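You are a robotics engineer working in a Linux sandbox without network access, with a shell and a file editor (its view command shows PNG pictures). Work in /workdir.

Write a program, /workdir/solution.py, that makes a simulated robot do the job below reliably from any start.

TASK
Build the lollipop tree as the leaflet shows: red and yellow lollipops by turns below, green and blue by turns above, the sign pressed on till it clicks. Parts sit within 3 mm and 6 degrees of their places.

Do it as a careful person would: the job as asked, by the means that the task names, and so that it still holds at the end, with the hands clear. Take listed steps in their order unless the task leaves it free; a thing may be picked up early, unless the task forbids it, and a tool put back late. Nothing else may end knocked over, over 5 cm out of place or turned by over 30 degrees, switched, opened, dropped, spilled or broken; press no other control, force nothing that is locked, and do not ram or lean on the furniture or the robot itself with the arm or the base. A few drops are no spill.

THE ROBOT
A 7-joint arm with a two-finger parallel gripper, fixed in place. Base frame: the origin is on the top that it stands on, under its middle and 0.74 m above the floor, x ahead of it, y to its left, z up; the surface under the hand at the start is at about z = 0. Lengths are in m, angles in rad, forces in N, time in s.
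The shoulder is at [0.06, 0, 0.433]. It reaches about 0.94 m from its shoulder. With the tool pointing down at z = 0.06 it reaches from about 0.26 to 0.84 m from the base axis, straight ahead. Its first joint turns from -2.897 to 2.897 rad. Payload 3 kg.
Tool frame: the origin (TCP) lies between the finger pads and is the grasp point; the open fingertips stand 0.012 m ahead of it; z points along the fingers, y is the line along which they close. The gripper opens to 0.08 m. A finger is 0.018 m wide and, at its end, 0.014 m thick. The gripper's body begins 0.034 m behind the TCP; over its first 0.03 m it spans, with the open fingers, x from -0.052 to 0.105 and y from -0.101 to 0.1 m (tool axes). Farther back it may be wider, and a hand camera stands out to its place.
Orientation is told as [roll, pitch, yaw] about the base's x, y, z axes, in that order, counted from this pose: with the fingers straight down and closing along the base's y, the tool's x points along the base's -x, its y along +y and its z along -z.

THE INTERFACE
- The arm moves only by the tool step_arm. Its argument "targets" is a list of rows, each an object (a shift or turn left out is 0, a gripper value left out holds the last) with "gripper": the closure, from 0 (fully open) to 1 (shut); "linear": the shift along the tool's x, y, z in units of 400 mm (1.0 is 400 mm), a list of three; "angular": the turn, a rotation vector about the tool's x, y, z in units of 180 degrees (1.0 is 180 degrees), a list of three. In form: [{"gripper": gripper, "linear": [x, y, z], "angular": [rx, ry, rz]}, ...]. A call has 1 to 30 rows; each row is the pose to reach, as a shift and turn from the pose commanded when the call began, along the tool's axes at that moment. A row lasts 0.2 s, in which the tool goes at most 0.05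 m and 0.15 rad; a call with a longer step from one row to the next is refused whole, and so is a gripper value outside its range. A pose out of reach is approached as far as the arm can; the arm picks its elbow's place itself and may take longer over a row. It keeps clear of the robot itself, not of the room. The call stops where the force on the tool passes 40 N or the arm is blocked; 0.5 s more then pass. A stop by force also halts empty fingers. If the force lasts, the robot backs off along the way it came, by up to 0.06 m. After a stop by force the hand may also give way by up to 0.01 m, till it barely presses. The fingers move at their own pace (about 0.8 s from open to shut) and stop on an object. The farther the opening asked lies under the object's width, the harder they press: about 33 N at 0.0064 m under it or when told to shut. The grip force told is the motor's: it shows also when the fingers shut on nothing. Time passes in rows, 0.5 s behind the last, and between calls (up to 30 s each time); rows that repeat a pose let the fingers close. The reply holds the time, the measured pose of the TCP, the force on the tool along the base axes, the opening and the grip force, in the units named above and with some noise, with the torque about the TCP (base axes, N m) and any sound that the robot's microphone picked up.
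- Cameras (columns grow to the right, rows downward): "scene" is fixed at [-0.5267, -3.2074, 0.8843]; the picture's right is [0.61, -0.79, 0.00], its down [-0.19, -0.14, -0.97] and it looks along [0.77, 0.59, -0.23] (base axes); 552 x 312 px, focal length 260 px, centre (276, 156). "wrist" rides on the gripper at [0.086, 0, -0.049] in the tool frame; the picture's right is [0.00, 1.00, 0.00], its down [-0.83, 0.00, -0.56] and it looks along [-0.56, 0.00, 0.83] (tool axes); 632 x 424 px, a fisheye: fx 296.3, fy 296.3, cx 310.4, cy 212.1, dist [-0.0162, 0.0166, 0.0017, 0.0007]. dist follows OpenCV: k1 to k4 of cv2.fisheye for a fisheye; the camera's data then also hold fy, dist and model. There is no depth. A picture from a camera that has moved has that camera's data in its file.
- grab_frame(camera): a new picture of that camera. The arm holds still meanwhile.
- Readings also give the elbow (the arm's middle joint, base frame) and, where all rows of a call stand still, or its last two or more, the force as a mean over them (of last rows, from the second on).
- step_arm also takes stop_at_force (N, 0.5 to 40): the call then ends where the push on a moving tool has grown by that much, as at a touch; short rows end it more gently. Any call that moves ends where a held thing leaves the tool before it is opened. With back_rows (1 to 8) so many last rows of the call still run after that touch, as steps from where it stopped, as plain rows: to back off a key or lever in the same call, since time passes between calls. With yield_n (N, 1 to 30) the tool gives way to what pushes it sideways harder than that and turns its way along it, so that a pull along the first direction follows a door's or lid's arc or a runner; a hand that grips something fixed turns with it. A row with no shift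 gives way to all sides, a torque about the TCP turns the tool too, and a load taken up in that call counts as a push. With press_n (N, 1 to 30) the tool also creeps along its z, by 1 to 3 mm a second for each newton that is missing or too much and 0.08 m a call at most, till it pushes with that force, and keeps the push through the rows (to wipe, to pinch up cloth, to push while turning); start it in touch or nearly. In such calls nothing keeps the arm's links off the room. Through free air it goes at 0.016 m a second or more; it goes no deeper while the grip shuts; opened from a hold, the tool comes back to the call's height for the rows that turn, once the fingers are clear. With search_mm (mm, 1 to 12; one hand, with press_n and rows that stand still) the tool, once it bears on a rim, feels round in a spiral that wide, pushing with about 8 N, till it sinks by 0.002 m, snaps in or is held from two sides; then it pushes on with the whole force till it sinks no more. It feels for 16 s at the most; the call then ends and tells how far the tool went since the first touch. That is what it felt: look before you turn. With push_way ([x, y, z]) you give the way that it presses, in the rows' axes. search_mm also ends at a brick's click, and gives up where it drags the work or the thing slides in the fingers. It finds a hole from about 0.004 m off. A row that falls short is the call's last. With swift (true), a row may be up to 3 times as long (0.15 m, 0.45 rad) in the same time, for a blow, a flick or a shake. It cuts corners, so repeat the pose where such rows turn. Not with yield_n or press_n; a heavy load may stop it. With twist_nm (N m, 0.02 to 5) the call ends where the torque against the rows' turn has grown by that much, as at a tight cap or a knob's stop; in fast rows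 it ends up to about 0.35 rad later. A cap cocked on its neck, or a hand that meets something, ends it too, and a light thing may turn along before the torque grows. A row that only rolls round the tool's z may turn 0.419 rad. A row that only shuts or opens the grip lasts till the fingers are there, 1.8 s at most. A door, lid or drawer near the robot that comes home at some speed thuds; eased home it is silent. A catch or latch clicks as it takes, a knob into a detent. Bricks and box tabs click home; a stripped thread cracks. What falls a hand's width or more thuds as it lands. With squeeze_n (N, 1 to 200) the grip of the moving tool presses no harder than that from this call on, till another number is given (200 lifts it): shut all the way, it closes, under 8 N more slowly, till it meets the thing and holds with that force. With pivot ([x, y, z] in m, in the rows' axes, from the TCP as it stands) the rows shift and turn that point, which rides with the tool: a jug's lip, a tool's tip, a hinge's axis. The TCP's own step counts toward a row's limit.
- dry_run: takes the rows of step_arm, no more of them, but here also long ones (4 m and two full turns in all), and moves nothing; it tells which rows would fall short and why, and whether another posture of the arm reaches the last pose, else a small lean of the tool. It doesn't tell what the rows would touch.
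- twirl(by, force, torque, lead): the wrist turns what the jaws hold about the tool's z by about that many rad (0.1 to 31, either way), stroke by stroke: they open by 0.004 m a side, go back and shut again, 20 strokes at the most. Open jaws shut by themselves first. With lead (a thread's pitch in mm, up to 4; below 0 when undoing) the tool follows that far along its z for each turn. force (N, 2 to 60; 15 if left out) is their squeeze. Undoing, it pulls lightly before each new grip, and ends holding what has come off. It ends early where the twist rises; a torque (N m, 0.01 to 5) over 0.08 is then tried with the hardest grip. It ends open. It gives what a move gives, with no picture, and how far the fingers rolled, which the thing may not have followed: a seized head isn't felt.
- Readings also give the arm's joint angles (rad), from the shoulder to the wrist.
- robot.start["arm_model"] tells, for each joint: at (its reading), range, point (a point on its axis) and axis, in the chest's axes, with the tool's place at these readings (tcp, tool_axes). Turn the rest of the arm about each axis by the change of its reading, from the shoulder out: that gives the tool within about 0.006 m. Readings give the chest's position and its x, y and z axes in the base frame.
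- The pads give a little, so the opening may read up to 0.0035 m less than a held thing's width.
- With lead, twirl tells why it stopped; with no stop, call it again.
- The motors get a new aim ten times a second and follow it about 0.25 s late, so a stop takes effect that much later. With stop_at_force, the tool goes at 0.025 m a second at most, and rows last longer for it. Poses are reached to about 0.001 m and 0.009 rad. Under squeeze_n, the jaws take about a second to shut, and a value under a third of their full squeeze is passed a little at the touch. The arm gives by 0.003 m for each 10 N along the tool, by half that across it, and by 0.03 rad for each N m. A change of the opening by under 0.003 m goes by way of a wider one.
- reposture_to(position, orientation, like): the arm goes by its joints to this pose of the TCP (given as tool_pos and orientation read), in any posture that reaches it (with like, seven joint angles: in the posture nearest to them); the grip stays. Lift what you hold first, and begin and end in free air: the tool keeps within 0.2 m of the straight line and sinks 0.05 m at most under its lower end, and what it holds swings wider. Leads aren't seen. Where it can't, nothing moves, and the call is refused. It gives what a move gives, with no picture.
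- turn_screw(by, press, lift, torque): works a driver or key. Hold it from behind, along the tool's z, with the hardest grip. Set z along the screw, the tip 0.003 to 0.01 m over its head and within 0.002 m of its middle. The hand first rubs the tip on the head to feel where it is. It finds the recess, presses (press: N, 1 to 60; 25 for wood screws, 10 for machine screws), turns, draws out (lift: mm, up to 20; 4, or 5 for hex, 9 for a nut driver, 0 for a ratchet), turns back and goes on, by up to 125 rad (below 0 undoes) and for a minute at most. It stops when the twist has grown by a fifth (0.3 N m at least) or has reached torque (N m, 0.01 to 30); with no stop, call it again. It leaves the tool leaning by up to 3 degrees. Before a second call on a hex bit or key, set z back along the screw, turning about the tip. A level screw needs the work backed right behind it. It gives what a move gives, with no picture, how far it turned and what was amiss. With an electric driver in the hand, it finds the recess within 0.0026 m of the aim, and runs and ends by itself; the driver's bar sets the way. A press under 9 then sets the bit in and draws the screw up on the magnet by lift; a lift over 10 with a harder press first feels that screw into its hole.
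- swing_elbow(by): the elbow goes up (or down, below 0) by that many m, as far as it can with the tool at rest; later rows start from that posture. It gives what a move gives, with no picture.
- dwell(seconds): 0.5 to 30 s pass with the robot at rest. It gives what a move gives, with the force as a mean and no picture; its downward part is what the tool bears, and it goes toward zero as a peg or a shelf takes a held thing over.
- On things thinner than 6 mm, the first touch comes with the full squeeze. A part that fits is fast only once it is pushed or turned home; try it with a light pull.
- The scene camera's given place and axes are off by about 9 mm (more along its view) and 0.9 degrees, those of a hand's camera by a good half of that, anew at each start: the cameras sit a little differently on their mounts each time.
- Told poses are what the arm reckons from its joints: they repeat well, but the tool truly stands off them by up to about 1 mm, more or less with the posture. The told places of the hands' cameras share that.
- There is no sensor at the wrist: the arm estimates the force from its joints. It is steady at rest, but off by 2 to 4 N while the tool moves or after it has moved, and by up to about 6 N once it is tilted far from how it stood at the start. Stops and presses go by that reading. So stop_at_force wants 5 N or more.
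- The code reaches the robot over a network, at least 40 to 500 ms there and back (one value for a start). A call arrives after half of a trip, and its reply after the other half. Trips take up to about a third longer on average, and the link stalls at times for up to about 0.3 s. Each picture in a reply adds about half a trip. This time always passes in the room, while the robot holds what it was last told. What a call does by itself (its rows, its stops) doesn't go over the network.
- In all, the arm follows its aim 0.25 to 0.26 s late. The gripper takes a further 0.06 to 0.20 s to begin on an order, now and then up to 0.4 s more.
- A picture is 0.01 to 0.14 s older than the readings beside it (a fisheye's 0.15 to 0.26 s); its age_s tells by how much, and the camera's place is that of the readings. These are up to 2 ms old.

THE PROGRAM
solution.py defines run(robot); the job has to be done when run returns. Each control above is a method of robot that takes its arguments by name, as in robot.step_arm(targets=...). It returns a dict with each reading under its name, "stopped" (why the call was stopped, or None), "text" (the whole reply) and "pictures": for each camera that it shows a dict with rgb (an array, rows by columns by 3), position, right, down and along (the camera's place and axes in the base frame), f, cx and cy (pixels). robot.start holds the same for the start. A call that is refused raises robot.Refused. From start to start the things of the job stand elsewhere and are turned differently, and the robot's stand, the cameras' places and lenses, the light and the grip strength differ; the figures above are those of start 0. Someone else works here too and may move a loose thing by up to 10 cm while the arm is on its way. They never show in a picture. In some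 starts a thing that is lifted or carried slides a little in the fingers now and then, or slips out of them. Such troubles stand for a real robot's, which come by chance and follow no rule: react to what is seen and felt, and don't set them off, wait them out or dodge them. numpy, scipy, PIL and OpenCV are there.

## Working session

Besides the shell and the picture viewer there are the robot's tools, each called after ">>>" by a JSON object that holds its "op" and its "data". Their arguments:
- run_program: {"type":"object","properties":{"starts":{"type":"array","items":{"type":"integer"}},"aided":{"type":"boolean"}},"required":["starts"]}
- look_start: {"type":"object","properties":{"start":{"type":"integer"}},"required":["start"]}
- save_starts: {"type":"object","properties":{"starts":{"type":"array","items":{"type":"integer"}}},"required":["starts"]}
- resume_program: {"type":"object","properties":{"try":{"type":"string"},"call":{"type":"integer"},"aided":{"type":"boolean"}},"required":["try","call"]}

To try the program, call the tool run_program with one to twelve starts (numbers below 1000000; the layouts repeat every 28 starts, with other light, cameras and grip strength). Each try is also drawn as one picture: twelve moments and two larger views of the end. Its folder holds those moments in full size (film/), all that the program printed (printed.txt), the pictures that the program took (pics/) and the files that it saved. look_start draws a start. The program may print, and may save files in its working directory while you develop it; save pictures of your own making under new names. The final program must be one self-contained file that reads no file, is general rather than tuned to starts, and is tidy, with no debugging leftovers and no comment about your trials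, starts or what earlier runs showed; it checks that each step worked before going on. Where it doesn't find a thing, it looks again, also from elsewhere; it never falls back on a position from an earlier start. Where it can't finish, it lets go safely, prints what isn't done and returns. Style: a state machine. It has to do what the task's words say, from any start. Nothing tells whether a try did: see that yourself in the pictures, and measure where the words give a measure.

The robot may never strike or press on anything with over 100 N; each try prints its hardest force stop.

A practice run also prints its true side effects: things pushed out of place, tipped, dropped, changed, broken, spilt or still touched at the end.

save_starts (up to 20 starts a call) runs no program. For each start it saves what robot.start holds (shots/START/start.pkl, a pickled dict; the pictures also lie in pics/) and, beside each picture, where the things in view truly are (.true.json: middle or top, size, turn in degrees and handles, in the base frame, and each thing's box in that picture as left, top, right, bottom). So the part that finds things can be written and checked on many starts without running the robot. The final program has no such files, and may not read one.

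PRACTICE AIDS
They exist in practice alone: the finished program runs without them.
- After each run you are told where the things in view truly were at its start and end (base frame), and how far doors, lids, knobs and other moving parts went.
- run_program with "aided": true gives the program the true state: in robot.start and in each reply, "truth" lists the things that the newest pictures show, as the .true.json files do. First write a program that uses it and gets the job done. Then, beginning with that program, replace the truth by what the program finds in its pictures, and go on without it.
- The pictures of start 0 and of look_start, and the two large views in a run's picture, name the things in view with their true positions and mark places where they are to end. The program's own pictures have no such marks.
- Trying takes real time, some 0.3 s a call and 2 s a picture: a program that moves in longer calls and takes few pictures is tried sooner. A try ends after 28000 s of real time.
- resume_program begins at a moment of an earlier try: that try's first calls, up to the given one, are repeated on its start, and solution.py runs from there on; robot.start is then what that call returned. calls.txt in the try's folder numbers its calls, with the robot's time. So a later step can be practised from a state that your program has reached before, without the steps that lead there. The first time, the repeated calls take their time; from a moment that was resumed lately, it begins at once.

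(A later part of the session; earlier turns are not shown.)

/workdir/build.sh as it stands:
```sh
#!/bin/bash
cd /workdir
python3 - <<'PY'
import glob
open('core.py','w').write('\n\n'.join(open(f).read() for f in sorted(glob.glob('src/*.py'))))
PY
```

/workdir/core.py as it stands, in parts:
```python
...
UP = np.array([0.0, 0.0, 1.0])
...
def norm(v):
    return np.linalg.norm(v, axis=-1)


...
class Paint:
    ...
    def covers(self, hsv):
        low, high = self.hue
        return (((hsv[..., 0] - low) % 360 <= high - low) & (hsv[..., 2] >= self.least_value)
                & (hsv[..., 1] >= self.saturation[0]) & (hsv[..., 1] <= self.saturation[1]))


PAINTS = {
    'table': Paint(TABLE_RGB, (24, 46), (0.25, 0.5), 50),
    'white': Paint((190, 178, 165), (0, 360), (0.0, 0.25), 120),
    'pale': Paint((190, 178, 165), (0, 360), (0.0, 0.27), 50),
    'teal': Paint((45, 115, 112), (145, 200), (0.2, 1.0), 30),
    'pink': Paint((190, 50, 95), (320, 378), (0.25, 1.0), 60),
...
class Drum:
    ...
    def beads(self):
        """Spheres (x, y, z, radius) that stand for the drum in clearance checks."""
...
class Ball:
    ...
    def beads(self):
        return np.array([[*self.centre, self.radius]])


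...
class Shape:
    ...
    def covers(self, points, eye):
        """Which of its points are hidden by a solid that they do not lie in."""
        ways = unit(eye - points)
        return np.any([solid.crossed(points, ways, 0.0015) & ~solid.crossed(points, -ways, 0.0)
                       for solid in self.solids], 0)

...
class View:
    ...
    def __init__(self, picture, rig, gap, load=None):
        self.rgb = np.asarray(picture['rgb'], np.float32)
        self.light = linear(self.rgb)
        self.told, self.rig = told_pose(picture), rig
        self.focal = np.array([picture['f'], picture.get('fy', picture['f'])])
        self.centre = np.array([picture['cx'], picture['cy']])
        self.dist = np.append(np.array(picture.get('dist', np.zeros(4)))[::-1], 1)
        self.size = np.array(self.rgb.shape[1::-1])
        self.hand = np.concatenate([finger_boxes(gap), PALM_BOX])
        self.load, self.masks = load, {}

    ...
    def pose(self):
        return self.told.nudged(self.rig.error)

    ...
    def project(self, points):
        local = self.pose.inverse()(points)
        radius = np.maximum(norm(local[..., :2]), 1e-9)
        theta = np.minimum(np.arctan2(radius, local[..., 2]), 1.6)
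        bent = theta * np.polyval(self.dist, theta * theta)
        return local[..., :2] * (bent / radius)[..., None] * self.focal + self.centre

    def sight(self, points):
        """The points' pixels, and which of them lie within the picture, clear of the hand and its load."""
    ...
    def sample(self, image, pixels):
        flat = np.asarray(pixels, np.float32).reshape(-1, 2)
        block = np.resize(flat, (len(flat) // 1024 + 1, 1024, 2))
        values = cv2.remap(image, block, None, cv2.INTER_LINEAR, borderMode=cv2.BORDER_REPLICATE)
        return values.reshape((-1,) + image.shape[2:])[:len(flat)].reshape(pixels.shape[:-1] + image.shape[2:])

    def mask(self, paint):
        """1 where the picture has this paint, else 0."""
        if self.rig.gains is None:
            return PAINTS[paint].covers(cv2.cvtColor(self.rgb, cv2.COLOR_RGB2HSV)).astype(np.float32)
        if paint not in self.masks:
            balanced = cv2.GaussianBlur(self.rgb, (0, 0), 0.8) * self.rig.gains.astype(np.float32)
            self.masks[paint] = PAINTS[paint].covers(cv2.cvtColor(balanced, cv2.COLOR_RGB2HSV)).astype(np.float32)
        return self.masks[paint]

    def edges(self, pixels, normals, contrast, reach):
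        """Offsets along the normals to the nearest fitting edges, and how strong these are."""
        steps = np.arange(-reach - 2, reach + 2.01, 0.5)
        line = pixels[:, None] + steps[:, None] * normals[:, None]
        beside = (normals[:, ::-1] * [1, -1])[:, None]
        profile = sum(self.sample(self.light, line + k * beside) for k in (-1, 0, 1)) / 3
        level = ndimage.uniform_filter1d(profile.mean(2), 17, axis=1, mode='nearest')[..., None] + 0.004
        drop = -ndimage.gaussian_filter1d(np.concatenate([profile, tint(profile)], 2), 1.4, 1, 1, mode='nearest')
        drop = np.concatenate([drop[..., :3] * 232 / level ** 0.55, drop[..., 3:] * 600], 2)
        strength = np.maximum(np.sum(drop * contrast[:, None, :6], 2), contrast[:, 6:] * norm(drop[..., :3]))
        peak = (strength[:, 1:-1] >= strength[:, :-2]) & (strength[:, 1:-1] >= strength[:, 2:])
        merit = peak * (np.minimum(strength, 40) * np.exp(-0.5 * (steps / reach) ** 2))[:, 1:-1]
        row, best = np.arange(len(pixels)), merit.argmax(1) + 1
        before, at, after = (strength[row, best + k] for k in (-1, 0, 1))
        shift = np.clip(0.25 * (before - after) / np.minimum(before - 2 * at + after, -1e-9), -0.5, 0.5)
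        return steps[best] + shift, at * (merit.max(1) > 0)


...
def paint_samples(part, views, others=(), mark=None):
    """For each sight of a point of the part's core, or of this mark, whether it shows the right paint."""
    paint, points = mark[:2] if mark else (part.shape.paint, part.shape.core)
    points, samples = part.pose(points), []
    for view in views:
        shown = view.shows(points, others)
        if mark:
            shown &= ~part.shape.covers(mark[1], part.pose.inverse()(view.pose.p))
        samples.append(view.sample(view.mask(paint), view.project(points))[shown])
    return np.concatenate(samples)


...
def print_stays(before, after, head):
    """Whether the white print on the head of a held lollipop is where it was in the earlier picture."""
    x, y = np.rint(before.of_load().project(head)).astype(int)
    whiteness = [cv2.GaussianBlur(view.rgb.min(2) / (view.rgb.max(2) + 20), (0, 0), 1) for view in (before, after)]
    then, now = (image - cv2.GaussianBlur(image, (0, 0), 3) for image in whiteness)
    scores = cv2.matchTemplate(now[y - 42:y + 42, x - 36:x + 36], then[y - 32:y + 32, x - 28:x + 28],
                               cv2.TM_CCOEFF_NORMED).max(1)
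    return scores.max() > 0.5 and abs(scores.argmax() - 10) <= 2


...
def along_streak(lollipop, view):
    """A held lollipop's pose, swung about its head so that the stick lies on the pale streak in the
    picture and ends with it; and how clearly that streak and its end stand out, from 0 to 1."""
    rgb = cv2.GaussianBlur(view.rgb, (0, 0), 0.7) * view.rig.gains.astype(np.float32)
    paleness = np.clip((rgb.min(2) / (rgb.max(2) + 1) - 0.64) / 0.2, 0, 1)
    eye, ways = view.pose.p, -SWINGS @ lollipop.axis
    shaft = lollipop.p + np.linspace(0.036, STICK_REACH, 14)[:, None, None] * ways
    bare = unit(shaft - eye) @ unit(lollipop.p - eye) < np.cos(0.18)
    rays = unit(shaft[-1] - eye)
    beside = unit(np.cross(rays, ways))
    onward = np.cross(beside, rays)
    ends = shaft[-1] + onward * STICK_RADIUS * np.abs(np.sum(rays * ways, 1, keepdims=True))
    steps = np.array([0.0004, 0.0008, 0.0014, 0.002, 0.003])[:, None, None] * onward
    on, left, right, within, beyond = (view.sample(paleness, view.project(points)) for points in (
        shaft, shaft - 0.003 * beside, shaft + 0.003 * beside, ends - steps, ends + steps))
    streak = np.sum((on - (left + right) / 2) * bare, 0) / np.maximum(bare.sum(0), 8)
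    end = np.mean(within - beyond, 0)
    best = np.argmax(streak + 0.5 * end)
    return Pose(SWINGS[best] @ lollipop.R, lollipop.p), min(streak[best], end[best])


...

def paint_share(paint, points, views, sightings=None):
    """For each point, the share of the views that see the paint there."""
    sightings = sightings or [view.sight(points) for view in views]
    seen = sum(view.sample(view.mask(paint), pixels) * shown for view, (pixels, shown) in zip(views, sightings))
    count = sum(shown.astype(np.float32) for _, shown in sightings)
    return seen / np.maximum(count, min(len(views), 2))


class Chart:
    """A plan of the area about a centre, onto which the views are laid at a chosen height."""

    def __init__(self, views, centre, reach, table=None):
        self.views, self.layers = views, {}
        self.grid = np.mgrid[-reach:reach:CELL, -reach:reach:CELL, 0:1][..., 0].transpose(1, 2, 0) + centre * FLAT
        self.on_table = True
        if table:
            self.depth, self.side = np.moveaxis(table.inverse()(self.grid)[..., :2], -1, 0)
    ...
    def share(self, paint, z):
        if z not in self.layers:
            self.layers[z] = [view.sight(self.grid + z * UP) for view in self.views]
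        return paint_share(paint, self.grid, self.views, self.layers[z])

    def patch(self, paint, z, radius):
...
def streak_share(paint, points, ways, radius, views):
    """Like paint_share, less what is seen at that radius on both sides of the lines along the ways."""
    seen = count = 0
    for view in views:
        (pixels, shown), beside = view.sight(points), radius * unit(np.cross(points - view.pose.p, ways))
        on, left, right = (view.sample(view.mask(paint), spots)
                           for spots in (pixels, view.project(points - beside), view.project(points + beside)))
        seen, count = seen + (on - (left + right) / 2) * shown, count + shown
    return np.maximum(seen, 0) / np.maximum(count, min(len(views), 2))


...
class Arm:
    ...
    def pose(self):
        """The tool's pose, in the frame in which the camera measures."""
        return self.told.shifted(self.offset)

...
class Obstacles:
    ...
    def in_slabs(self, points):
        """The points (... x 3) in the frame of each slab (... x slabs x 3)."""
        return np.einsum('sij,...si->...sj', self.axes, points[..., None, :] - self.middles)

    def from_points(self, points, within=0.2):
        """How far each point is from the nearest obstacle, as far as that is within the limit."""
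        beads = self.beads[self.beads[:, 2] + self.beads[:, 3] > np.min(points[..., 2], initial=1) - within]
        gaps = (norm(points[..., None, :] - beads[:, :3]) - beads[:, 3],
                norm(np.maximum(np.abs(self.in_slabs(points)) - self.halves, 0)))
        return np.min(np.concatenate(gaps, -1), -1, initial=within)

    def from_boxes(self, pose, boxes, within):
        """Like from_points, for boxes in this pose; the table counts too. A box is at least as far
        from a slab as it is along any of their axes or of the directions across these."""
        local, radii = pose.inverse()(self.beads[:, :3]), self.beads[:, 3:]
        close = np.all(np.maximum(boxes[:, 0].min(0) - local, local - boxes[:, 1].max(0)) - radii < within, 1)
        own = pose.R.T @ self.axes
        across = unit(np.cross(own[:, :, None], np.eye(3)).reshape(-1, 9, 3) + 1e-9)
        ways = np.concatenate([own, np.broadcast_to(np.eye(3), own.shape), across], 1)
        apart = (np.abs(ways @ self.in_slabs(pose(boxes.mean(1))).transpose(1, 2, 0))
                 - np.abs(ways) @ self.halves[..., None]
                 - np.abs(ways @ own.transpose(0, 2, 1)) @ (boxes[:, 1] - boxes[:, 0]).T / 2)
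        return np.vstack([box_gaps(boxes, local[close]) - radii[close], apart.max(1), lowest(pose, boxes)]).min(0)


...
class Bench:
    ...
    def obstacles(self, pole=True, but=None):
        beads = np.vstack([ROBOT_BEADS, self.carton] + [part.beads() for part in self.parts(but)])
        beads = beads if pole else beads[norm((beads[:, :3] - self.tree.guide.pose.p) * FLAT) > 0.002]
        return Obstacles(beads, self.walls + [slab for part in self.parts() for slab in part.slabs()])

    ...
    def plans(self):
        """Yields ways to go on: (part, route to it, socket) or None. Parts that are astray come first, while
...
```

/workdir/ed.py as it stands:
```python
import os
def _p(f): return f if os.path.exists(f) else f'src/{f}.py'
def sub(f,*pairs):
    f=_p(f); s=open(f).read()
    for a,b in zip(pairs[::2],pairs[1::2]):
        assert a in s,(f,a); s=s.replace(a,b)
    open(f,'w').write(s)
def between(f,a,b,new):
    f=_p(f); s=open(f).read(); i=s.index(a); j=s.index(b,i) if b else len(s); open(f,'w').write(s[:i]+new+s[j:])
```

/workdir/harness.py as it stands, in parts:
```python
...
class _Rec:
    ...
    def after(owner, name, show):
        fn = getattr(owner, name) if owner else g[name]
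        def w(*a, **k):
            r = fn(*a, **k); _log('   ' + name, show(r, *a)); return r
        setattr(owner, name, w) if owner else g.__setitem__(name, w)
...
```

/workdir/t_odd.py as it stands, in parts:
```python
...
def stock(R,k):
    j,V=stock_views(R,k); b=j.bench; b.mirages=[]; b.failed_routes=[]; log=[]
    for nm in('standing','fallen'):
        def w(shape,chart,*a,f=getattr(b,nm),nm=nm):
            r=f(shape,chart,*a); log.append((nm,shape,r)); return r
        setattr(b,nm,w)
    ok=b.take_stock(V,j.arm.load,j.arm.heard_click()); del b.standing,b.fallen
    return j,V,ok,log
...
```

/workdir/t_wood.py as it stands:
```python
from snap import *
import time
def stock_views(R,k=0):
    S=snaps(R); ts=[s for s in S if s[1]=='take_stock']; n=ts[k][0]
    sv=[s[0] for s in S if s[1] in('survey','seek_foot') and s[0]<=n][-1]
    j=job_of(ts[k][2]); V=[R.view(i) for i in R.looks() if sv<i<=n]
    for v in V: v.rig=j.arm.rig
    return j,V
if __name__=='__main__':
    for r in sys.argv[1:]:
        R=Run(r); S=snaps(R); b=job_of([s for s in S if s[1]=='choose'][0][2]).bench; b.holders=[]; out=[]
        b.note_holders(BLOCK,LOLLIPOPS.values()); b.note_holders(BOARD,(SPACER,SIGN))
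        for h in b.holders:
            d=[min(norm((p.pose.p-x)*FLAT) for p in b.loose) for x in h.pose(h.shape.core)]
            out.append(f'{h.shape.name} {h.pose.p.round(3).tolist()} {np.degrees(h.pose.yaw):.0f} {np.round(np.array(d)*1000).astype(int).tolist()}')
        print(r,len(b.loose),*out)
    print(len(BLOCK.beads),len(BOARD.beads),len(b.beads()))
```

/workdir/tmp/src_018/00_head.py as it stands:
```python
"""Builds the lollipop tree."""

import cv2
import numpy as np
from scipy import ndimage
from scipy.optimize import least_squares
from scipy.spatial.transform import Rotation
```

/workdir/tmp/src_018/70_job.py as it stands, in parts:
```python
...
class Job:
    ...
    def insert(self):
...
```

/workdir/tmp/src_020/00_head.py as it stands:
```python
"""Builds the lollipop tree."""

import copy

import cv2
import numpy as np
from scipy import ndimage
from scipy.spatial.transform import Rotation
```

```bash
cd /workdir && cat snap.py t_odd.py; for s in 58 62 66 67 75 80; do echo == $s; grep -n -B0 "SETBACK\|replan\|lay_down" runs/029_start$s/log.txt | cut -c1-160; tail -1 runs/029_start$s/printed.txt; done
```

```text
from rec import *
import io,core
SHX=dict(SH,block=BLOCK,leaflet=LEAFLET); SHX["peg board"]=BOARD
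def snaps(R):
    out=[]
    with open((R.dir if hasattr(R,'dir') else 'runs/'+R.replace('s','_start'))+'/states.pkl','rb') as f:
        while True:
            try: out.append(pickle.load(f))
            except Exception: return out
def grip_of(k):
    if len(k)==2: return (sum([*GRIPS.values(),*LYING_GRIPS.values(),*ASIDE_GRIPS.values()],[])*3)[k[1]]
    return getattr(core,k[1])[SHX[k[2]]][k[3]]
def job_of(b):
    job=Job.__new__(Job); u=pickle.Unpickler(io.BytesIO(b))
    u.persistent_load=lambda k:{'shape':lambda:SHX[k[1]],'robot':lambda:None,'grip':lambda:grip_of(k),'none':lambda:None,'rgb':lambda:np.frombuffer(k[1],np.uint8).reshape(k[2]).astype(np.float32),'class':lambda:getattr(core,k[1]),'job':lambda:job}[k[0]]()
    job.__dict__.update(u.load()); b=job.bench
    if not hasattr(b,'walls'): b.leaflet=[]; b.walls=[Slab(b.table @ Pose(p=(TABLE_DEPTH + 2, 0, 0)), (2, 2, 2))] if b.table else []
    return job
def job_at(R,n,name=None): return job_of([s for s in snaps(R) if s[0]==n and name in (None,s[1])][0][2])
from t_wood import *
from t_rep import truth_at,odd
import core
MID={'lollipop':-0.034,'spacer':0.022,'sign':0.039,'tier':0.017}
def centre(p): return p.pose([0,0,next(v for k,v in MID.items() if k in p.shape.name)])
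def cases(r):
    R=Run(r); S=snaps(R); seen={}
    for k,s in enumerate([s for s in S if s[1]=='take_stock']):
        n=s[0]; sv=[x[0] for x in S if x[1] in('survey','seek_foot') and x[0]<=n][-1]
        T=[t for t in truth_at(R,sv,n) if odd([t])]; key=tuple(sorted(tuple(np.round(t['centre'],2)) for t in T))
        seen[key]=seen.get(key,0)+1
        if T and seen[key]<=2: yield R,k,n,T
def stock(R,k):
    j,V=stock_views(R,k); b=j.bench; b.mirages=[]; b.failed_routes=[]; log=[]
    for nm in('standing','fallen'):
        def w(shape,chart,*a,f=getattr(b,nm),nm=nm):
            r=f(shape,chart,*a); log.append((nm,shape,r)); return r
        setattr(b,nm,w)
    ok=b.take_stock(V,j.arm.load,j.arm.heard_click()); del b.standing,b.fallen
    return j,V,ok,log
if __name__=='__main__':
  for r in sys.argv[1:]:
    for R,k,n,T in cases(r):
        j,V,ok,log=stock(R,k); b=j.bench; out=[]; sc={id(p):s for _,_,r_ in log for s,p in r_}; A=[p for p in b.loose if p.astray]
        for t in T:
            d=[norm(centre(p)-t['centre']) for p in b.loose] or [1]; p=b.loose[int(np.argmin(d))] if b.loose else None
            if min(d)<0.03: out.append(f"{odd([t])[0]}:{min(d)*1000:.0f}mm t{np.degrees(np.arccos(p.pose.axis[2])):.0f} s{sc[id(p)]:.2f}"+('' if p.astray else ' STANDING')); A=[a for a in A if a is not p]
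            else: out.append(odd([t])[0]+':MISSED')
        low=[f'{p.shape.name[:3]}{np.round(p.pose.p*1000).astype(int).tolist()}s{sc[id(p)]:.2f}' for p in b.loose if not p.astray and sc[id(p)]<.5]
        print(r,k,n,f'v{len(V)}','' if ok else 'NOTREE','load'*bool(j.arm.load),*out,*[f'FALSE {p.shape.name[:3]}{np.round(p.pose.p*1000).astype(int).tolist()}s{sc[id(p)]:.2f}' for p in A],*(['weak']+low if low else []),flush=True)
== 58
171:   SETBACK The stick did not meet the bottom of its socket. | stopped in row 7: the force on the tool changed by as much as was aske
--
630:   SETBACK The hand did not come clear. | 
calls 608 clock 1113.3 real 1778
== 62
387:[362] t=841 lay_down blue lollipop
calls 588 clock 1417.0 real 2001
== 66
21:   SETBACK The large tier is not where it was. | 
--
311:   SETBACK The red lollipop has slid in the fingers. | 
--
492:   SETBACK The stick did not meet the bottom of its socket. | stopped in row 7: the force on the tool changed by as much as was aske
calls 636 clock 1250.5 real 2016
== 67
114:[118] t=207 replan sign
--
354:   SETBACK The tree is not where it was. | 
calls 635 clock 1268.0 real 2122
== 75
calls 579 clock 1263.2 real 1963
== 80
24:   SETBACK The large tier is not where it was. | 
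--
544:   SETBACK The stick did not meet the bottom of its socket. | stopped in row 9: the force on the tool changed by as much as was aske
calls 617 clock 1187.2 real 2088
```

```bash
cd /workdir && sed -n 150,200p runs/029_start58/log.txt | cut -c1-190; echo ......; sed -n 620,642p runs/029_start58/log.txt | cut -c1-190; echo ......; sed -n 338,366p runs/029_start67/log.txt | cut -c1-190
```

```text
[154] t=272 gauge red lollipop
   has_moved False
   fit@155 held red head x1 score 0.86 shift [0.0, 0.2, 0.0] turn [-0.0, -0.0, -0.0]
   along_streak 0.55
   gauged [-1.1, 1.4, 0.0]
[155] t=272 carry red lollipop
   travel [0.21, 0.27, 0.27, 0.19]
   REFUSED reposture_to it found no way there; nothing moved
   route red lollipop [578.6, -502.8, 88.4] (large tier 1.0) 3.67 0.46 [-1.07  0.22  0.38  2.82 -0.94 -0.2   0.12] 7.0s
[161] t=280 align red lollipop
   has_moved False
   fit@163 large tier x1 score 0.90 shift [-1.0, -0.1, 0.2] turn [0.0, 0.3, -0.2]
   has_moved False
   fit@165 large tier x1 score 0.82 shift [0.3, -0.2, -0.5] turn [-0.5, 0.6, 0.0]
   has_moved False
   fit@167 large tier x1 score 0.83 shift [0.0, 0.3, -0.5] turn [-0.7, 0.6, 0.0]
   has_moved False
   fit@169 large tier x1 score 0.85 shift [0.2, -0.3, -0.7] turn [-0.6, 0.7, 0.1]
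[170] t=288 plant red lollipop
   call 171 step_arm stopped: stopped in row 7: the force on the tool changed by as much a heard: None [-0.9, 0.1, 0.3]
   push 18.7
   SETBACK The stick did not meet the bottom of its socket. | stopped in row 7: the force on the tool changed by as much as was aske
[171] t=290 recover red lollipop
[172] t=292 gauge red lollipop
   has_moved False
   fit@173 held red head x1 score 0.69 shift [0.1, -0.1, 0.3] turn [-0.0, -0.0, 0.0]
   along_streak 0.12
   gauged None
   travel [0.19, 0.19, 0.19, 0.19]
   has_moved False
   fit@176 held red head x1 score 0.78 shift [0.0, -0.1, -0.1] turn [0.0, -0.0, 0.0]
   along_streak 0.61
   gauged [1.2, -0.1, -0.1]
[176] t=296 carry red lollipop
   travel [0.19, 0.19, 0.19, 0.19]
   route red lollipop [578.6, -502.8, 88.4] (large tier 1.0) 3.14 0.8 [-0.95  0.22  0.25  2.83 -0.91 -0.26  0.61] 3.0s
[177] t=300 align red lollipop
   has_moved False
   fit@179 large tier x1 score 0.91 shift [0.1, 0.3, -0.0] turn [-0.1, 0.3, -0.1]
   has_moved False
   fit@181 large tier x1 score 0.90 shift [0.7, 0.4, -0.3] turn [-0.3, 0.6, 0.1]
   has_moved False
   fit@183 large tier x1 score 0.88 shift [-0.4, -0.3, -0.2] turn [-0.3, 0.5, 0.0]
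[184] t=306 plant red lollipop
   call 185 step_arm stopped: stopped in row 18: the force on the tool changed by as much  heard: None [1.2, -1.0, -0.4]
   push -1.8
   fit@186 large tier x1 score 0.82 shift [0.8, 0.4, -0.0] turn [-2.1, 2.1, 0.4]
   twist -0.8
[186] t=310 release red lollipop
[188] t=313 check red lollipop
   fit@189 large tier x1 score 0.78 shift [-1.0, -0.2, -0.3] turn [-0.4, 0.2, -0.9]
......
   fit@571 small tier x1 score 0.71 shift [-1.8, 0.1, 1.7] turn [1.9, -2.1, 2.7]
   fit@571 small tier x8 score 0.69 shift [0.0, 0.9, 2.4] turn [3.8, -0.2, 53.5]
   has_moved False
   fit@573 small tier x1 score 0.77 shift [-0.5, -0.3, 0.5] turn [-0.1, -1.1, -5.1]
   fit@573 small tier x8 score 0.77 shift [-0.5, -0.3, 0.5] turn [0.3, -1.1, 39.9]
[574] t=1039 plant blue lollipop
   call 575 step_arm stopped: stopped in row 17: the force on the tool changed by as much  heard: None [3.0, 0.0, -1.5]
   push 0.8
   twist 0.1
[576] t=1043 release blue lollipop
   SETBACK The hand did not come clear. | 
[578] t=1045 recover blue lollipop
[579] t=1047 survey blue lollipop
[581] t=1048 search blue lollipop
   travel [0.27, 0.33, 0.41, 0.41]
   travel [0.41, 0.41, 0.41, 0.41]
   travel [0.41, 0.41, 0.41, 0.41]
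   travel [0.41, 0.41, 0.41, 0.41]
   travel [0.41, 0.41, 0.33, 0.33]
   travel [0.33, 0.33, 0.33, 0.33]
   travel [0.33, 0.33, 0.33, 0.33]
   travel [0.33, 0.33, 0.33, 0.33]
[607] t=1082 take_stock blue lollipop
......
[327] t=635 grasp yellow lollipop
[330] t=641 gauge yellow lollipop
   has_moved False
   fit@331 held yellow head x1 score 0.62 shift [0.4, -0.2, 0.4] turn [0.0, 0.0, 0.0]
   along_streak 0.83
   gauged [-0.8, -0.2, 0.6]
[331] t=641 carry yellow lollipop
   travel [0.21, 0.39, 0.39, 0.19]
   REFUSED reposture_to it found no way there; nothing moved
   REFUSED reposture_to it found no way there; nothing moved
   route yellow lollipop [193.0, 171.1, 89.7] (large tier 0.0) 0.87 0.01 [ 0.22  0.63  0.05  1.76 -0.18  1.26 -3.27] 10.1s
[339] t=655 align yellow lollipop
   has_moved False
   fit@341 large tier x1 score 0.86 shift [0.4, 0.3, 0.1] turn [-1.5, -0.4, 0.7]
   has_moved False
   fit@343 large tier x1 score 0.84 shift [0.1, -0.1, 0.1] turn [-1.6, -0.2, 0.0]
   SETBACK The tree is not where it was. | 
[343] t=659 recover yellow lollipop
[344] t=661 survey yellow lollipop
[345] t=661 search yellow lollipop
   travel [0.19, 0.19, 0.48, 0.48]
   travel [0.48, 0.48, 0.48, 0.48]
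   travel [0.48, 0.48, 0.48, 0.48]
   travel [0.48, 0.48, 0.48, 0.48]
   travel [0.48, 0.48, 0.4, 0.4]
   travel [0.4, 0.4, 0.4, 0.4]
   travel [0.4, 0.4, 0.4, 0.4]
   travel [0.4, 0.4, 0.4, 0.4]
[370] t=697 take_stock yellow lollipop
```

```bash
cd /workdir && sed -n 470,515p runs/029_start66/log.txt | cut -c1-170; echo ......; sed -n 522,568p runs/029_start80/log.txt | cut -c1-170
```

```text
[464] t=906 grasp blue lollipop
[467] t=912 gauge blue lollipop
   has_moved False
   fit@468 held blue head x1 score 0.85 shift [-0.3, -0.5, -0.6] turn [0.0, 0.0, 0.0]
   along_streak 0.75
   gauged [0.8, 4.1, -0.5]
   travel [0.21, 0.21, 0.19, 0.19]
   has_moved False
   fit@472 held blue head x1 score 0.75 shift [-0.4, -0.7, -0.7] turn [0.0, 0.0, 0.0]
   along_streak 0.54
   gauged [-0.4, 0.5, -0.7]
[472] t=918 carry blue lollipop
   travel [0.19, 0.39, 0.39, 0.27]
   route blue lollipop [683.3, 103.9, 89.1] (small tier 3.0) 2.97 0.23 [ 0.55 -0.13 -0.01  2.76  0.15  0.37 -0.53] 6.5s
[475] t=926 align blue lollipop
   has_moved False
   fit@477 small tier x1 score 0.88 shift [0.7, -0.5, -0.2] turn [-0.2, -0.0, -1.1]
   has_moved False
   fit@479 small tier x1 score 0.89 shift [-0.4, -0.1, -0.1] turn [-0.1, 0.1, 0.3]
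[480] t=931 plant blue lollipop
   call 481 step_arm stopped: stopped in row 7: the force on the tool changed by as much a heard: None [0.2, -0.2, 1.0]
   push 20.3
   SETBACK The stick did not meet the bottom of its socket. | stopped in row 7: the force on the tool changed by as much as was aske
[481] t=933 recover blue lollipop
[482] t=935 gauge blue lollipop
   has_moved False
   fit@483 held blue head x1 score 0.41 shift [-0.4, -0.2, -0.5] turn [-0.0, 0.0, 0.0]
   along_streak 0.43
   gauged [-30.0, -7.9, -12.9]
   travel [0.27, 0.27, 0.21, 0.19]
   has_moved False
   fit@487 held blue head x1 score 0.79 shift [-0.2, -0.3, -0.1] turn [0.0, 0.0, 0.0]
   along_streak 0.64
   gauged [1.0, 4.4, -0.0]
   travel [0.19, 0.19, 0.19, 0.19]
   has_moved False
   fit@490 held blue head x1 score 0.54 shift [-0.4, -0.4, -0.3] turn [0.0, 0.0, 0.0]
   along_streak 0.58
   gauged [2.0, 3.1, 0.0]
[490] t=943 carry blue lollipop
   travel [0.19, 0.21, 0.27, 0.27]
   route blue lollipop [683.3, 103.9, 89.1] (small tier 3.0) 2.27 0.42 [ 0.56 -0.13 -0.03  2.75  0.34  0.39 -0.  ] 3.6s
[492] t=948 align blue lollipop
   has_moved False
   fit@494 small tier x1 score 0.90 shift [0.4, 0.7, 0.2] turn [0.4, -0.2, 0.5]
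   has_moved False
......
   fit@516 green head x1 score 0.82 shift [-0.8, 1.6, -0.1] turn [-0.0, 0.0, -0.0]
   fit@518 green head x1 score 0.83 shift [-0.3, -0.5, 0.1] turn [0.0, -0.0, -0.1]
   fit@520 green head x1 score 0.82 shift [-0.3, -0.3, -0.3] turn [-0.0, 0.0, -0.1]
[520] t=997 grasp green lollipop
[523] t=1003 gauge green lollipop
   has_moved False
   fit@524 held green head x1 score 0.85 shift [0.1, 0.9, -0.3] turn [0.0, 0.0, -0.0]
   along_streak 0.77
   gauged [-1.1, 0.9, -0.0]
[524] t=1003 carry green lollipop
   travel [0.21, 0.39, 0.39, 0.27]
   route green lollipop [371.4, 217.6, 88.7] (small tier 1.0) 5.59 0.01 [-0.11  0.49  0.03  1.78  0.19  1.36 -2.8 ] 7.1s
[527] t=1011 align green lollipop
   has_moved False
   fit@529 small tier x1 score 0.92 shift [0.7, 0.2, 0.4] turn [0.8, 1.7, -2.2]
   has_moved False
   fit@531 small tier x1 score 0.84 shift [0.1, -0.3, 0.2] turn [0.6, 1.6, -0.2]
   has_moved False
   fit@533 small tier x1 score 0.88 shift [-0.2, 0.0, 0.3] turn [0.6, 1.7, 0.2]
[534] t=1019 plant green lollipop
   call 535 step_arm stopped: stopped in row 9: the force on the tool changed by as much a heard: None [-1.4, 0.1, -1.5]
   push 17.9
   SETBACK The stick did not meet the bottom of its socket. | stopped in row 9: the force on the tool changed by as much as was aske
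[535] t=1021 recover green lollipop
[536] t=1024 gauge green lollipop
   has_moved False
   fit@537 held green head x1 score 0.92 shift [0.1, 0.4, -0.0] turn [0.0, 0.0, -0.0]
   along_streak 0.0
   gauged None
   travel [0.27, 0.27, 0.19, 0.19]
   has_moved False
   fit@540 held green head x1 score 0.93 shift [0.1, 0.3, 0.2] turn [-0.0, 0.0, -0.0]
   along_streak 0.89
   gauged [0.1, -0.9, 0.2]
[540] t=1027 carry green lollipop
   travel [0.19, 0.21, 0.27, 0.27]
   route green lollipop [371.4, 217.6, 88.7] (small tier 1.0) 6.11 0.12 [-0.1   0.52  0.05  1.72  0.09  1.41 -3.22] 2.7s
[542] t=1031 align green lollipop
   has_moved False
   fit@544 small tier x1 score 0.86 shift [-0.1, 0.8, 0.2] turn [0.1, 2.2, 0.3]
   has_moved False
   fit@546 small tier x1 score 0.86 shift [-0.0, -0.1, 0.2] turn [-0.1, 2.2, -1.2]
   has_moved False
   fit@548 small tier x1 score 0.82 shift [-0.2, 0.2, 0.1] turn [-0.0, 2.3, 0.6]
   has_moved False
   fit@550 small tier x1 score 0.86 shift [-0.1, -0.1, 0.2] turn [-0.1, 2.1, -0.5]
[551] t=1040 plant green lollipop
```

```bash
cd /workdir && sed -n 1,75p src/25_shapes.py && grep -n "def linear" -A6 src/*.py && grep -n "def spins" -A5 src/*.py && cat t_wood.py | head -30
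```

```text
# ---------------------------------------------------------------- shapes

TABLE_RGB = np.array([150.0, 125.0, 95.0])
NO_BEADS = np.zeros((0, 4))


def linear(rgb):
    return (np.asarray(rgb, np.float32) / 255) ** 2.2


def tint(light):
    """Colour without brightness, which shadows leave alone."""
    return light / (light.sum(-1, keepdims=True) + 0.01)


class Paint:
    """A colour as it looks once the table has been balanced to TABLE_RGB. Its contrast is the
    change at an edge against the table: three numbers for the light, three for the tint, and
    one for how much a change of any other kind counts."""

    def __init__(self, rgb, hue, saturation, least_value):
        light, table = linear(rgb), linear(TABLE_RGB)
        self.contrast = np.hstack([0.6 * unit(light - table), 0.5 * unit(tint(light) - tint(table)), 0])
        self.hue, self.saturation, self.least_value = hue, saturation, least_value

    def covers(self, hsv):
        low, high = self.hue
        return (((hsv[..., 0] - low) % 360 <= high - low) & (hsv[..., 2] >= self.least_value)
                & (hsv[..., 1] >= self.saturation[0]) & (hsv[..., 1] <= self.saturation[1]))


PAINTS = {
    'table': Paint(TABLE_RGB, (24, 46), (0.25, 0.5), 50),
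    'white': Paint((190, 178, 165), (0, 360), (0.0, 0.25), 120),
    'pale': Paint((190, 178, 165), (0, 360), (0.0, 0.27), 50),
    'teal': Paint((45, 115, 112), (145, 200), (0.2, 1.0), 30),
    'pink': Paint((190, 50, 95), (320, 378), (0.25, 1.0), 60),
    'red': Paint((185, 45, 45), (348, 373), (0.5, 1.0), 60),
    'yellow': Paint((220, 170, 45), (36, 56), (0.6, 1.0), 100),
    'green': Paint((70, 135, 55), (80, 135), (0.35, 1.0), 45),
    'blue': Paint((60, 95, 160), (205, 240), (0.35, 1.0), 50),
}
WHITER = np.array([0.42, 0.53, 0.74, 0, 0, 0, 0.5])
DARKER = np.array([-0.58, -0.58, -0.58, 0, 0, 0, 0])
ANY_CONTRAST = np.array([0, 0, 0, 0, 0, 0, 1.0])


def spokes(axis, count):
    """Evenly spread unit vectors at right angles to the axis."""
    first = unit(np.cross(axis, np.eye(3)[np.argmin(np.abs(axis))]))
    angles = np.arange(count)[:, None] * 2 * np.pi / count
    return np.cos(angles) * first + np.sin(angles) * np.cross(axis, first)


def count_round(radius, spacing):
    return int(np.clip(2 * np.pi * radius / spacing, 8, 160))


class Drum:
    """A solid cylinder. Its outline is sought by `contrast`; with None it only hides things."""

    trust = 1.0

    def __init__(self, start, end, radius, contrast):
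        self.start, self.radius, self.contrast = np.array(start, float), radius, contrast
        self.axis, self.length = unit(end - self.start), norm(end - self.start)

    def outline(self, eye, spacing):
        """Points of the silhouette, with their tangents and outward directions."""
        out = spokes(self.axis, count_round(self.radius, spacing))
        pieces = []
        for height, side in ((0.0, -1), (self.length, 1)):
            rim = self.start + height * self.axis + self.radius * out
            edge = ((eye - rim) @ self.axis * side > 0) != (np.sum((eye - rim) * out, 1) > 0)
            pieces.append((rim[edge], np.cross(self.axis, out[edge]), out[edge] + side * self.axis))
src/25_shapes.py:7:def linear(rgb):
src/25_shapes.py-8-    return (np.asarray(rgb, np.float32) / 255) ** 2.2
src/25_shapes.py-9-
src/25_shapes.py-10-
src/25_shapes.py-11-def tint(light):
src/25_shapes.py-12-    """Colour without brightness, which shadows leave alone."""
src/25_shapes.py-13-    return light / (light.sum(-1, keepdims=True) + 0.01)
src/25_shapes.py:196:    def spins(self):
src/25_shapes.py-197-        """Turns about its axis from which a fit reaches any other."""
src/25_shapes.py-198-        return np.arange(-self.period / 2, self.period / 2 - 0.01, np.pi / 16) if self.period else [0.0]
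src/25_shapes.py-199-
src/25_shapes.py-200-    def crossed(self, points, ways, pad):
src/25_shapes.py-201-        return np.any([solid.crossed(points, ways, pad) for solid in self.solids], 0)
from snap import *
import time
def stock_views(R,k=0):
    S=snaps(R); ts=[s for s in S if s[1]=='take_stock']; n=ts[k][0]
    sv=[s[0] for s in S if s[1] in('survey','seek_foot') and s[0]<=n][-1]
    j=job_of(ts[k][2]); V=[R.view(i) for i in R.looks() if sv<i<=n]
    for v in V: v.rig=j.arm.rig
    return j,V
if __name__=='__main__':
    for r in sys.argv[1:]:
        R=Run(r); S=snaps(R); b=job_of([s for s in S if s[1]=='choose'][0][2]).bench; b.holders=[]; out=[]
        b.note_holders(BLOCK,LOLLIPOPS.values()); b.note_holders(BOARD,(SPACER,SIGN))
        for h in b.holders:
            d=[min(norm((p.pose.p-x)*FLAT) for p in b.loose) for x in h.pose(h.shape.core)]
            out.append(f'{h.shape.name} {h.pose.p.round(3).tolist()} {np.degrees(h.pose.yaw):.0f} {np.round(np.array(d)*1000).astype(int).tolist()}')
        print(r,len(b.loose),*out)
    print(len(BLOCK.beads),len(BOARD.beads),len(b.beads()))
```

```bash
cd /workdir && cat > tmp/mem.py <<'EOF'
import sys,resource,time; sys.path.insert(0,'/workdir')
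from t_odd import *
R=Run(sys.argv[1]); k=int(sys.argv[2]); m0=resource.getrusage(0).ru_maxrss/1024; t=time.time()
j,V,ok,log=stock(R,k)
print(len(V),'views',round(m0),'->',round(resource.getrusage(0).ru_maxrss/1024),'MB',round(time.time()-t,1),'s',[(p.shape.name[:4],(p.pose.p*1000).round(1).tolist()) for p in j.bench.loose][:5])
EOF
python3 tmp/mem.py 029s68 0; grep -n "take_stock" runs/029_start68/log.txt | tr '\n' ' '; python3 tmp/mem.py 029s68 4
python3 - <<'EOF'
from ed import *
sub('30_camera',
"""        self.rgb = np.asarray(picture['rgb'], np.float32)
""","""        self.rgb = np.asarray(picture['rgb'], np.uint8)
""")
between('30_camera','    def mask(self, paint):','    def edges(','''    def balanced(self, blur):
        gains = 1 if self.rig.gains is None else self.rig.gains
        return cv2.GaussianBlur(np.float32(self.rgb), (0, 0), blur) * np.float32(gains)

    def paint_at(self, paint, pixels):
        """1 where the picture has this paint, else 0."""
        if self.masks_gains is not self.rig.gains or not self.masks:
            hsv = cv2.cvtColor(self.balanced(0.8), cv2.COLOR_RGB2HSV)
            self.masks = {name: np.uint8(255) * colour.covers(hsv) for name, colour in PAINTS.items()}
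            self.masks_gains = self.rig.gains
        return self.sample(self.masks[paint], pixels) / np.float32(255)

''')
sub('30_camera',"self.load, self.masks = load, {}","self.load, self.masks, self.masks_gains = load, {}, None")
sub('35_fit',"view.sample(view.mask(paint), view.project(points))[shown]","view.paint_at(paint, view.project(points))[shown]",
"view.rgb.min(2) / (view.rgb.max(2) + 20), (0, 0), 1) for view in (before, after)]","rgb.min(2) / (rgb.max(2) + 20), (0, 0), 1)\n                 for rgb in np.float32([before.rgb, after.rgb])]",
"rgb = cv2.GaussianBlur(view.rgb, (0, 0), 0.7) * view.rig.gains.astype(np.float32)","rgb = view.balanced(0.7)")
between('40_find','def paint_share(','class Chart','''def paint_shares(points, views):
    """For each paint and point, the share of the views that see the paint there."""
    seen = {paint: np.zeros(points.shape[:-1], np.float32) for paint in PAINTS}
    count = np.zeros(points.shape[:-1], np.float32)
    for view in views:
        pixels, shown = view.sight(points)
        pixels, count = pixels[shown], count + shown
        for paint, total in seen.items():
            total[shown] += view.paint_at(paint, pixels)
    return {paint: total / np.maximum(count, min(len(views), 2)) for paint, total in seen.items()}


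''')
sub('40_find',"""            self.layers[z] = [view.sight(self.grid + z * UP) for view in self.views]
        return paint_share(paint, self.grid, self.views, self.layers[z])
""","""            self.layers[z] = paint_shares(self.grid + z * UP, self.views)
        return self.layers[z][paint]
""","Like paint_share, less what is seen at that radius on both sides of the lines along the ways.","Like paint_shares, less what is seen at that radius on both sides of the lines along the ways.",
"view.sample(view.mask(paint), spots)","view.paint_at(paint, spots)")
EOF
./build.sh; python3 tmp/mem.py 029s68 0;  python3 tmp/mem.py 029s68 4
```

```text
9 views 328 -> 864 MB 23.3 s [('yell', [152.2, 294.7, 89.0]), ('yell', [634.9, 185.6, 89.0]), ('larg', [258.2, 58.8, -0.0]), ('smal', [661.1, -24.8, -0.0]), ('blue', [179.2, 232.0, 89.0])]
10:[33] t=47 take_stock  155:[135] t=286 take_stock large tier 318:[227] t=515 take_stock large tier 347:[272] t=622 take_stock large tier 460:[381] t=846 take_stock small tier 577:[507] t=1138 take_stock red lollipop 602:[555] t=1262 take_stock red lollipop 891:[858] t=1995 take_stock blue lollipop 965:[949] t=2211 take_stock blue lollipop 1035:[1033] t=2422 take_stock blue lollipop 9 views 328 -> 869 MB 28.5 s [('yell', [151.9, 294.8, 89.0]), ('blue', [178.9, 232.0, 89.0]), ('yell', [634.8, 185.6, 89.0]), ('smal', [632.6, -1.1, -0.0]), ('blue', [682.5, 179.6, 89.0])]
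9 views 328 -> 837 MB 23.3 s [('yell', [152.2, 294.7, 89.0]), ('yell', [634.9, 185.6, 89.0]), ('larg', [258.2, 58.8, -0.0]), ('smal', [661.1, -24.8, -0.0]), ('blue', [179.2, 232.0, 89.0])]
9 views 328 -> 841 MB 28.4 s [('yell', [151.9, 294.8, 89.0]), ('blue', [178.9, 232.0, 89.0]), ('yell', [634.8, 185.6, 89.0]), ('smal', [632.6, -1.1, -0.0]), ('blue', [682.5, 179.6, 89.0])]
```

```bash
cd /workdir && cat src/00_head.py; grep -n "def norm" -A3 src/*.py; cat > tmp/mem2.py <<'EOF'
import sys,tracemalloc,time; sys.path.insert(0,'/workdir')
from t_odd import *
import core
R=Run(sys.argv[1]); k=int(sys.argv[2]); tracemalloc.start(); P={}
def wrap(o,n):
    f=getattr(o,n)
    def w(*a,**k):
        tracemalloc.reset_peak(); b=tracemalloc.get_traced_memory()[0]; t=time.time(); r=f(*a,**k); c,p=tracemalloc.get_traced_memory(); e=P.setdefault(n,[0,0,0]); e[0]=max(e[0],(p-b)>>20); e[1]=max(e[1],c>>20); e[2]+=time.time()-t; return r
    setattr(o,n,w)
for n in 'free_spots leaflet_poses carton_beads fallen_poses fallen_places paint_shares best_fit'.split(): wrap(core,n)
j,V,ok,log=stock(R,k); print(P)
P.clear()
for n in 'link_room hand_room snags'.split(): wrap(core,n)
wrap(core.Obstacles,'from_points')
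print(next(filter(None,j.bench.plans()))[0].shape.name,P,len(j.bench.obstacles().beads))
EOF
python3 tmp/mem2.py 029s68 5
```

```text
"""Builds the lollipop tree as the leaflet shows.

The parts are found by fitting their outlines in pictures of the wrist camera. The state machine `Job`, at the
end of this file, takes one part after another, measures how it sits in the fingers, puts it on and checks it.
After a setback it looks the table over and plans anew. Lengths are in m, angles in rad, forces in N.
"""

import copy
import itertools

import cv2
import numpy as np
from scipy import ndimage
from scipy.spatial.transform import Rotation
src/10_geometry.py:13:def norm(v):
src/10_geometry.py-14-    return np.linalg.norm(v, axis=-1)
src/10_geometry.py-15-
src/10_geometry.py-16-
{'paint_shares': [70, 169, 18.32620596885681], 'best_fit': [3, 162, 33.906288385391235], 'leaflet_poses': [61, 109, 5.977524995803833], 'carton_beads': [54, 113, 1.0733895301818848], 'fallen_places': [91, 162, 9.09883737564087], 'fallen_poses': [17, 162, 0.21462702751159668], 'free_spots': [158, 162, 0.3105044364929199]}
red lollipop {'hand_room': [0, 68, 0.5800859928131104], 'from_points': [55, 68, 4.94349479675293], 'link_room': [21, 68, 0.8317959308624268], 'snags': [55, 68, 4.30797553062439]} 1490
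```

```bash
cd /workdir && python3 - <<'EOF'
from ed import *
sub('00_head',"from scipy.spatial.transform","from scipy.spatial.distance import cdist\nfrom scipy.spatial.transform")
between('55_plan',"        gaps = (norm(points[..., None, :] - beads[:, :3])","\n    def from_boxes","""        from_beads = np.min(cdist(points.reshape(-1, 3), beads[:, :3]) - beads[:, 3], 1, initial=within)
        from_slabs = np.min(norm(np.maximum(np.abs(self.in_slabs(points)) - self.halves, 0)), -1, initial=within)
        return np.minimum(from_beads.reshape(points.shape[:-1]), from_slabs)
""")
EOF
./build.sh; python3 tmp/mem.py 029s68 0;  python3 tmp/mem.py 029s68 7; python3 tmp/mem2.py 029s68 5
```

```text
9 views 328 -> 837 MB 23.5 s [('yell', [152.2, 294.7, 89.0]), ('yell', [634.9, 185.6, 89.0]), ('larg', [258.2, 58.8, -0.0]), ('smal', [661.1, -24.8, -0.0]), ('blue', [179.2, 232.0, 89.0])]
12 views 328 -> 850 MB 29.4 s [('red ', [135.3, 245.9, 89.0]), ('blue', [682.4, 179.4, 89.0]), ('blue', [639.4, -25.3, 16.0]), ('gree', [241.2, 258.6, 89.0]), ('gree', [723.8, 123.7, 89.0])]
{'paint_shares': [70, 169, 14.902127504348755], 'best_fit': [3, 162, 28.97424864768982], 'leaflet_poses': [61, 109, 4.8718061447143555], 'carton_beads': [54, 113, 0.8690404891967773], 'fallen_places': [91, 162, 6.9729461669921875], 'fallen_poses': [17, 162, 0.1786813735961914], 'free_spots': [39, 162, 0.08756136894226074]}
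red lollipop {'hand_room': [0, 68, 0.46510791778564453], 'from_points': [13, 68, 0.5804061889648438], 'link_room': [5, 68, 0.22998476028442383], 'snags': [13, 68, 0.5015602111816406]} 1490
```

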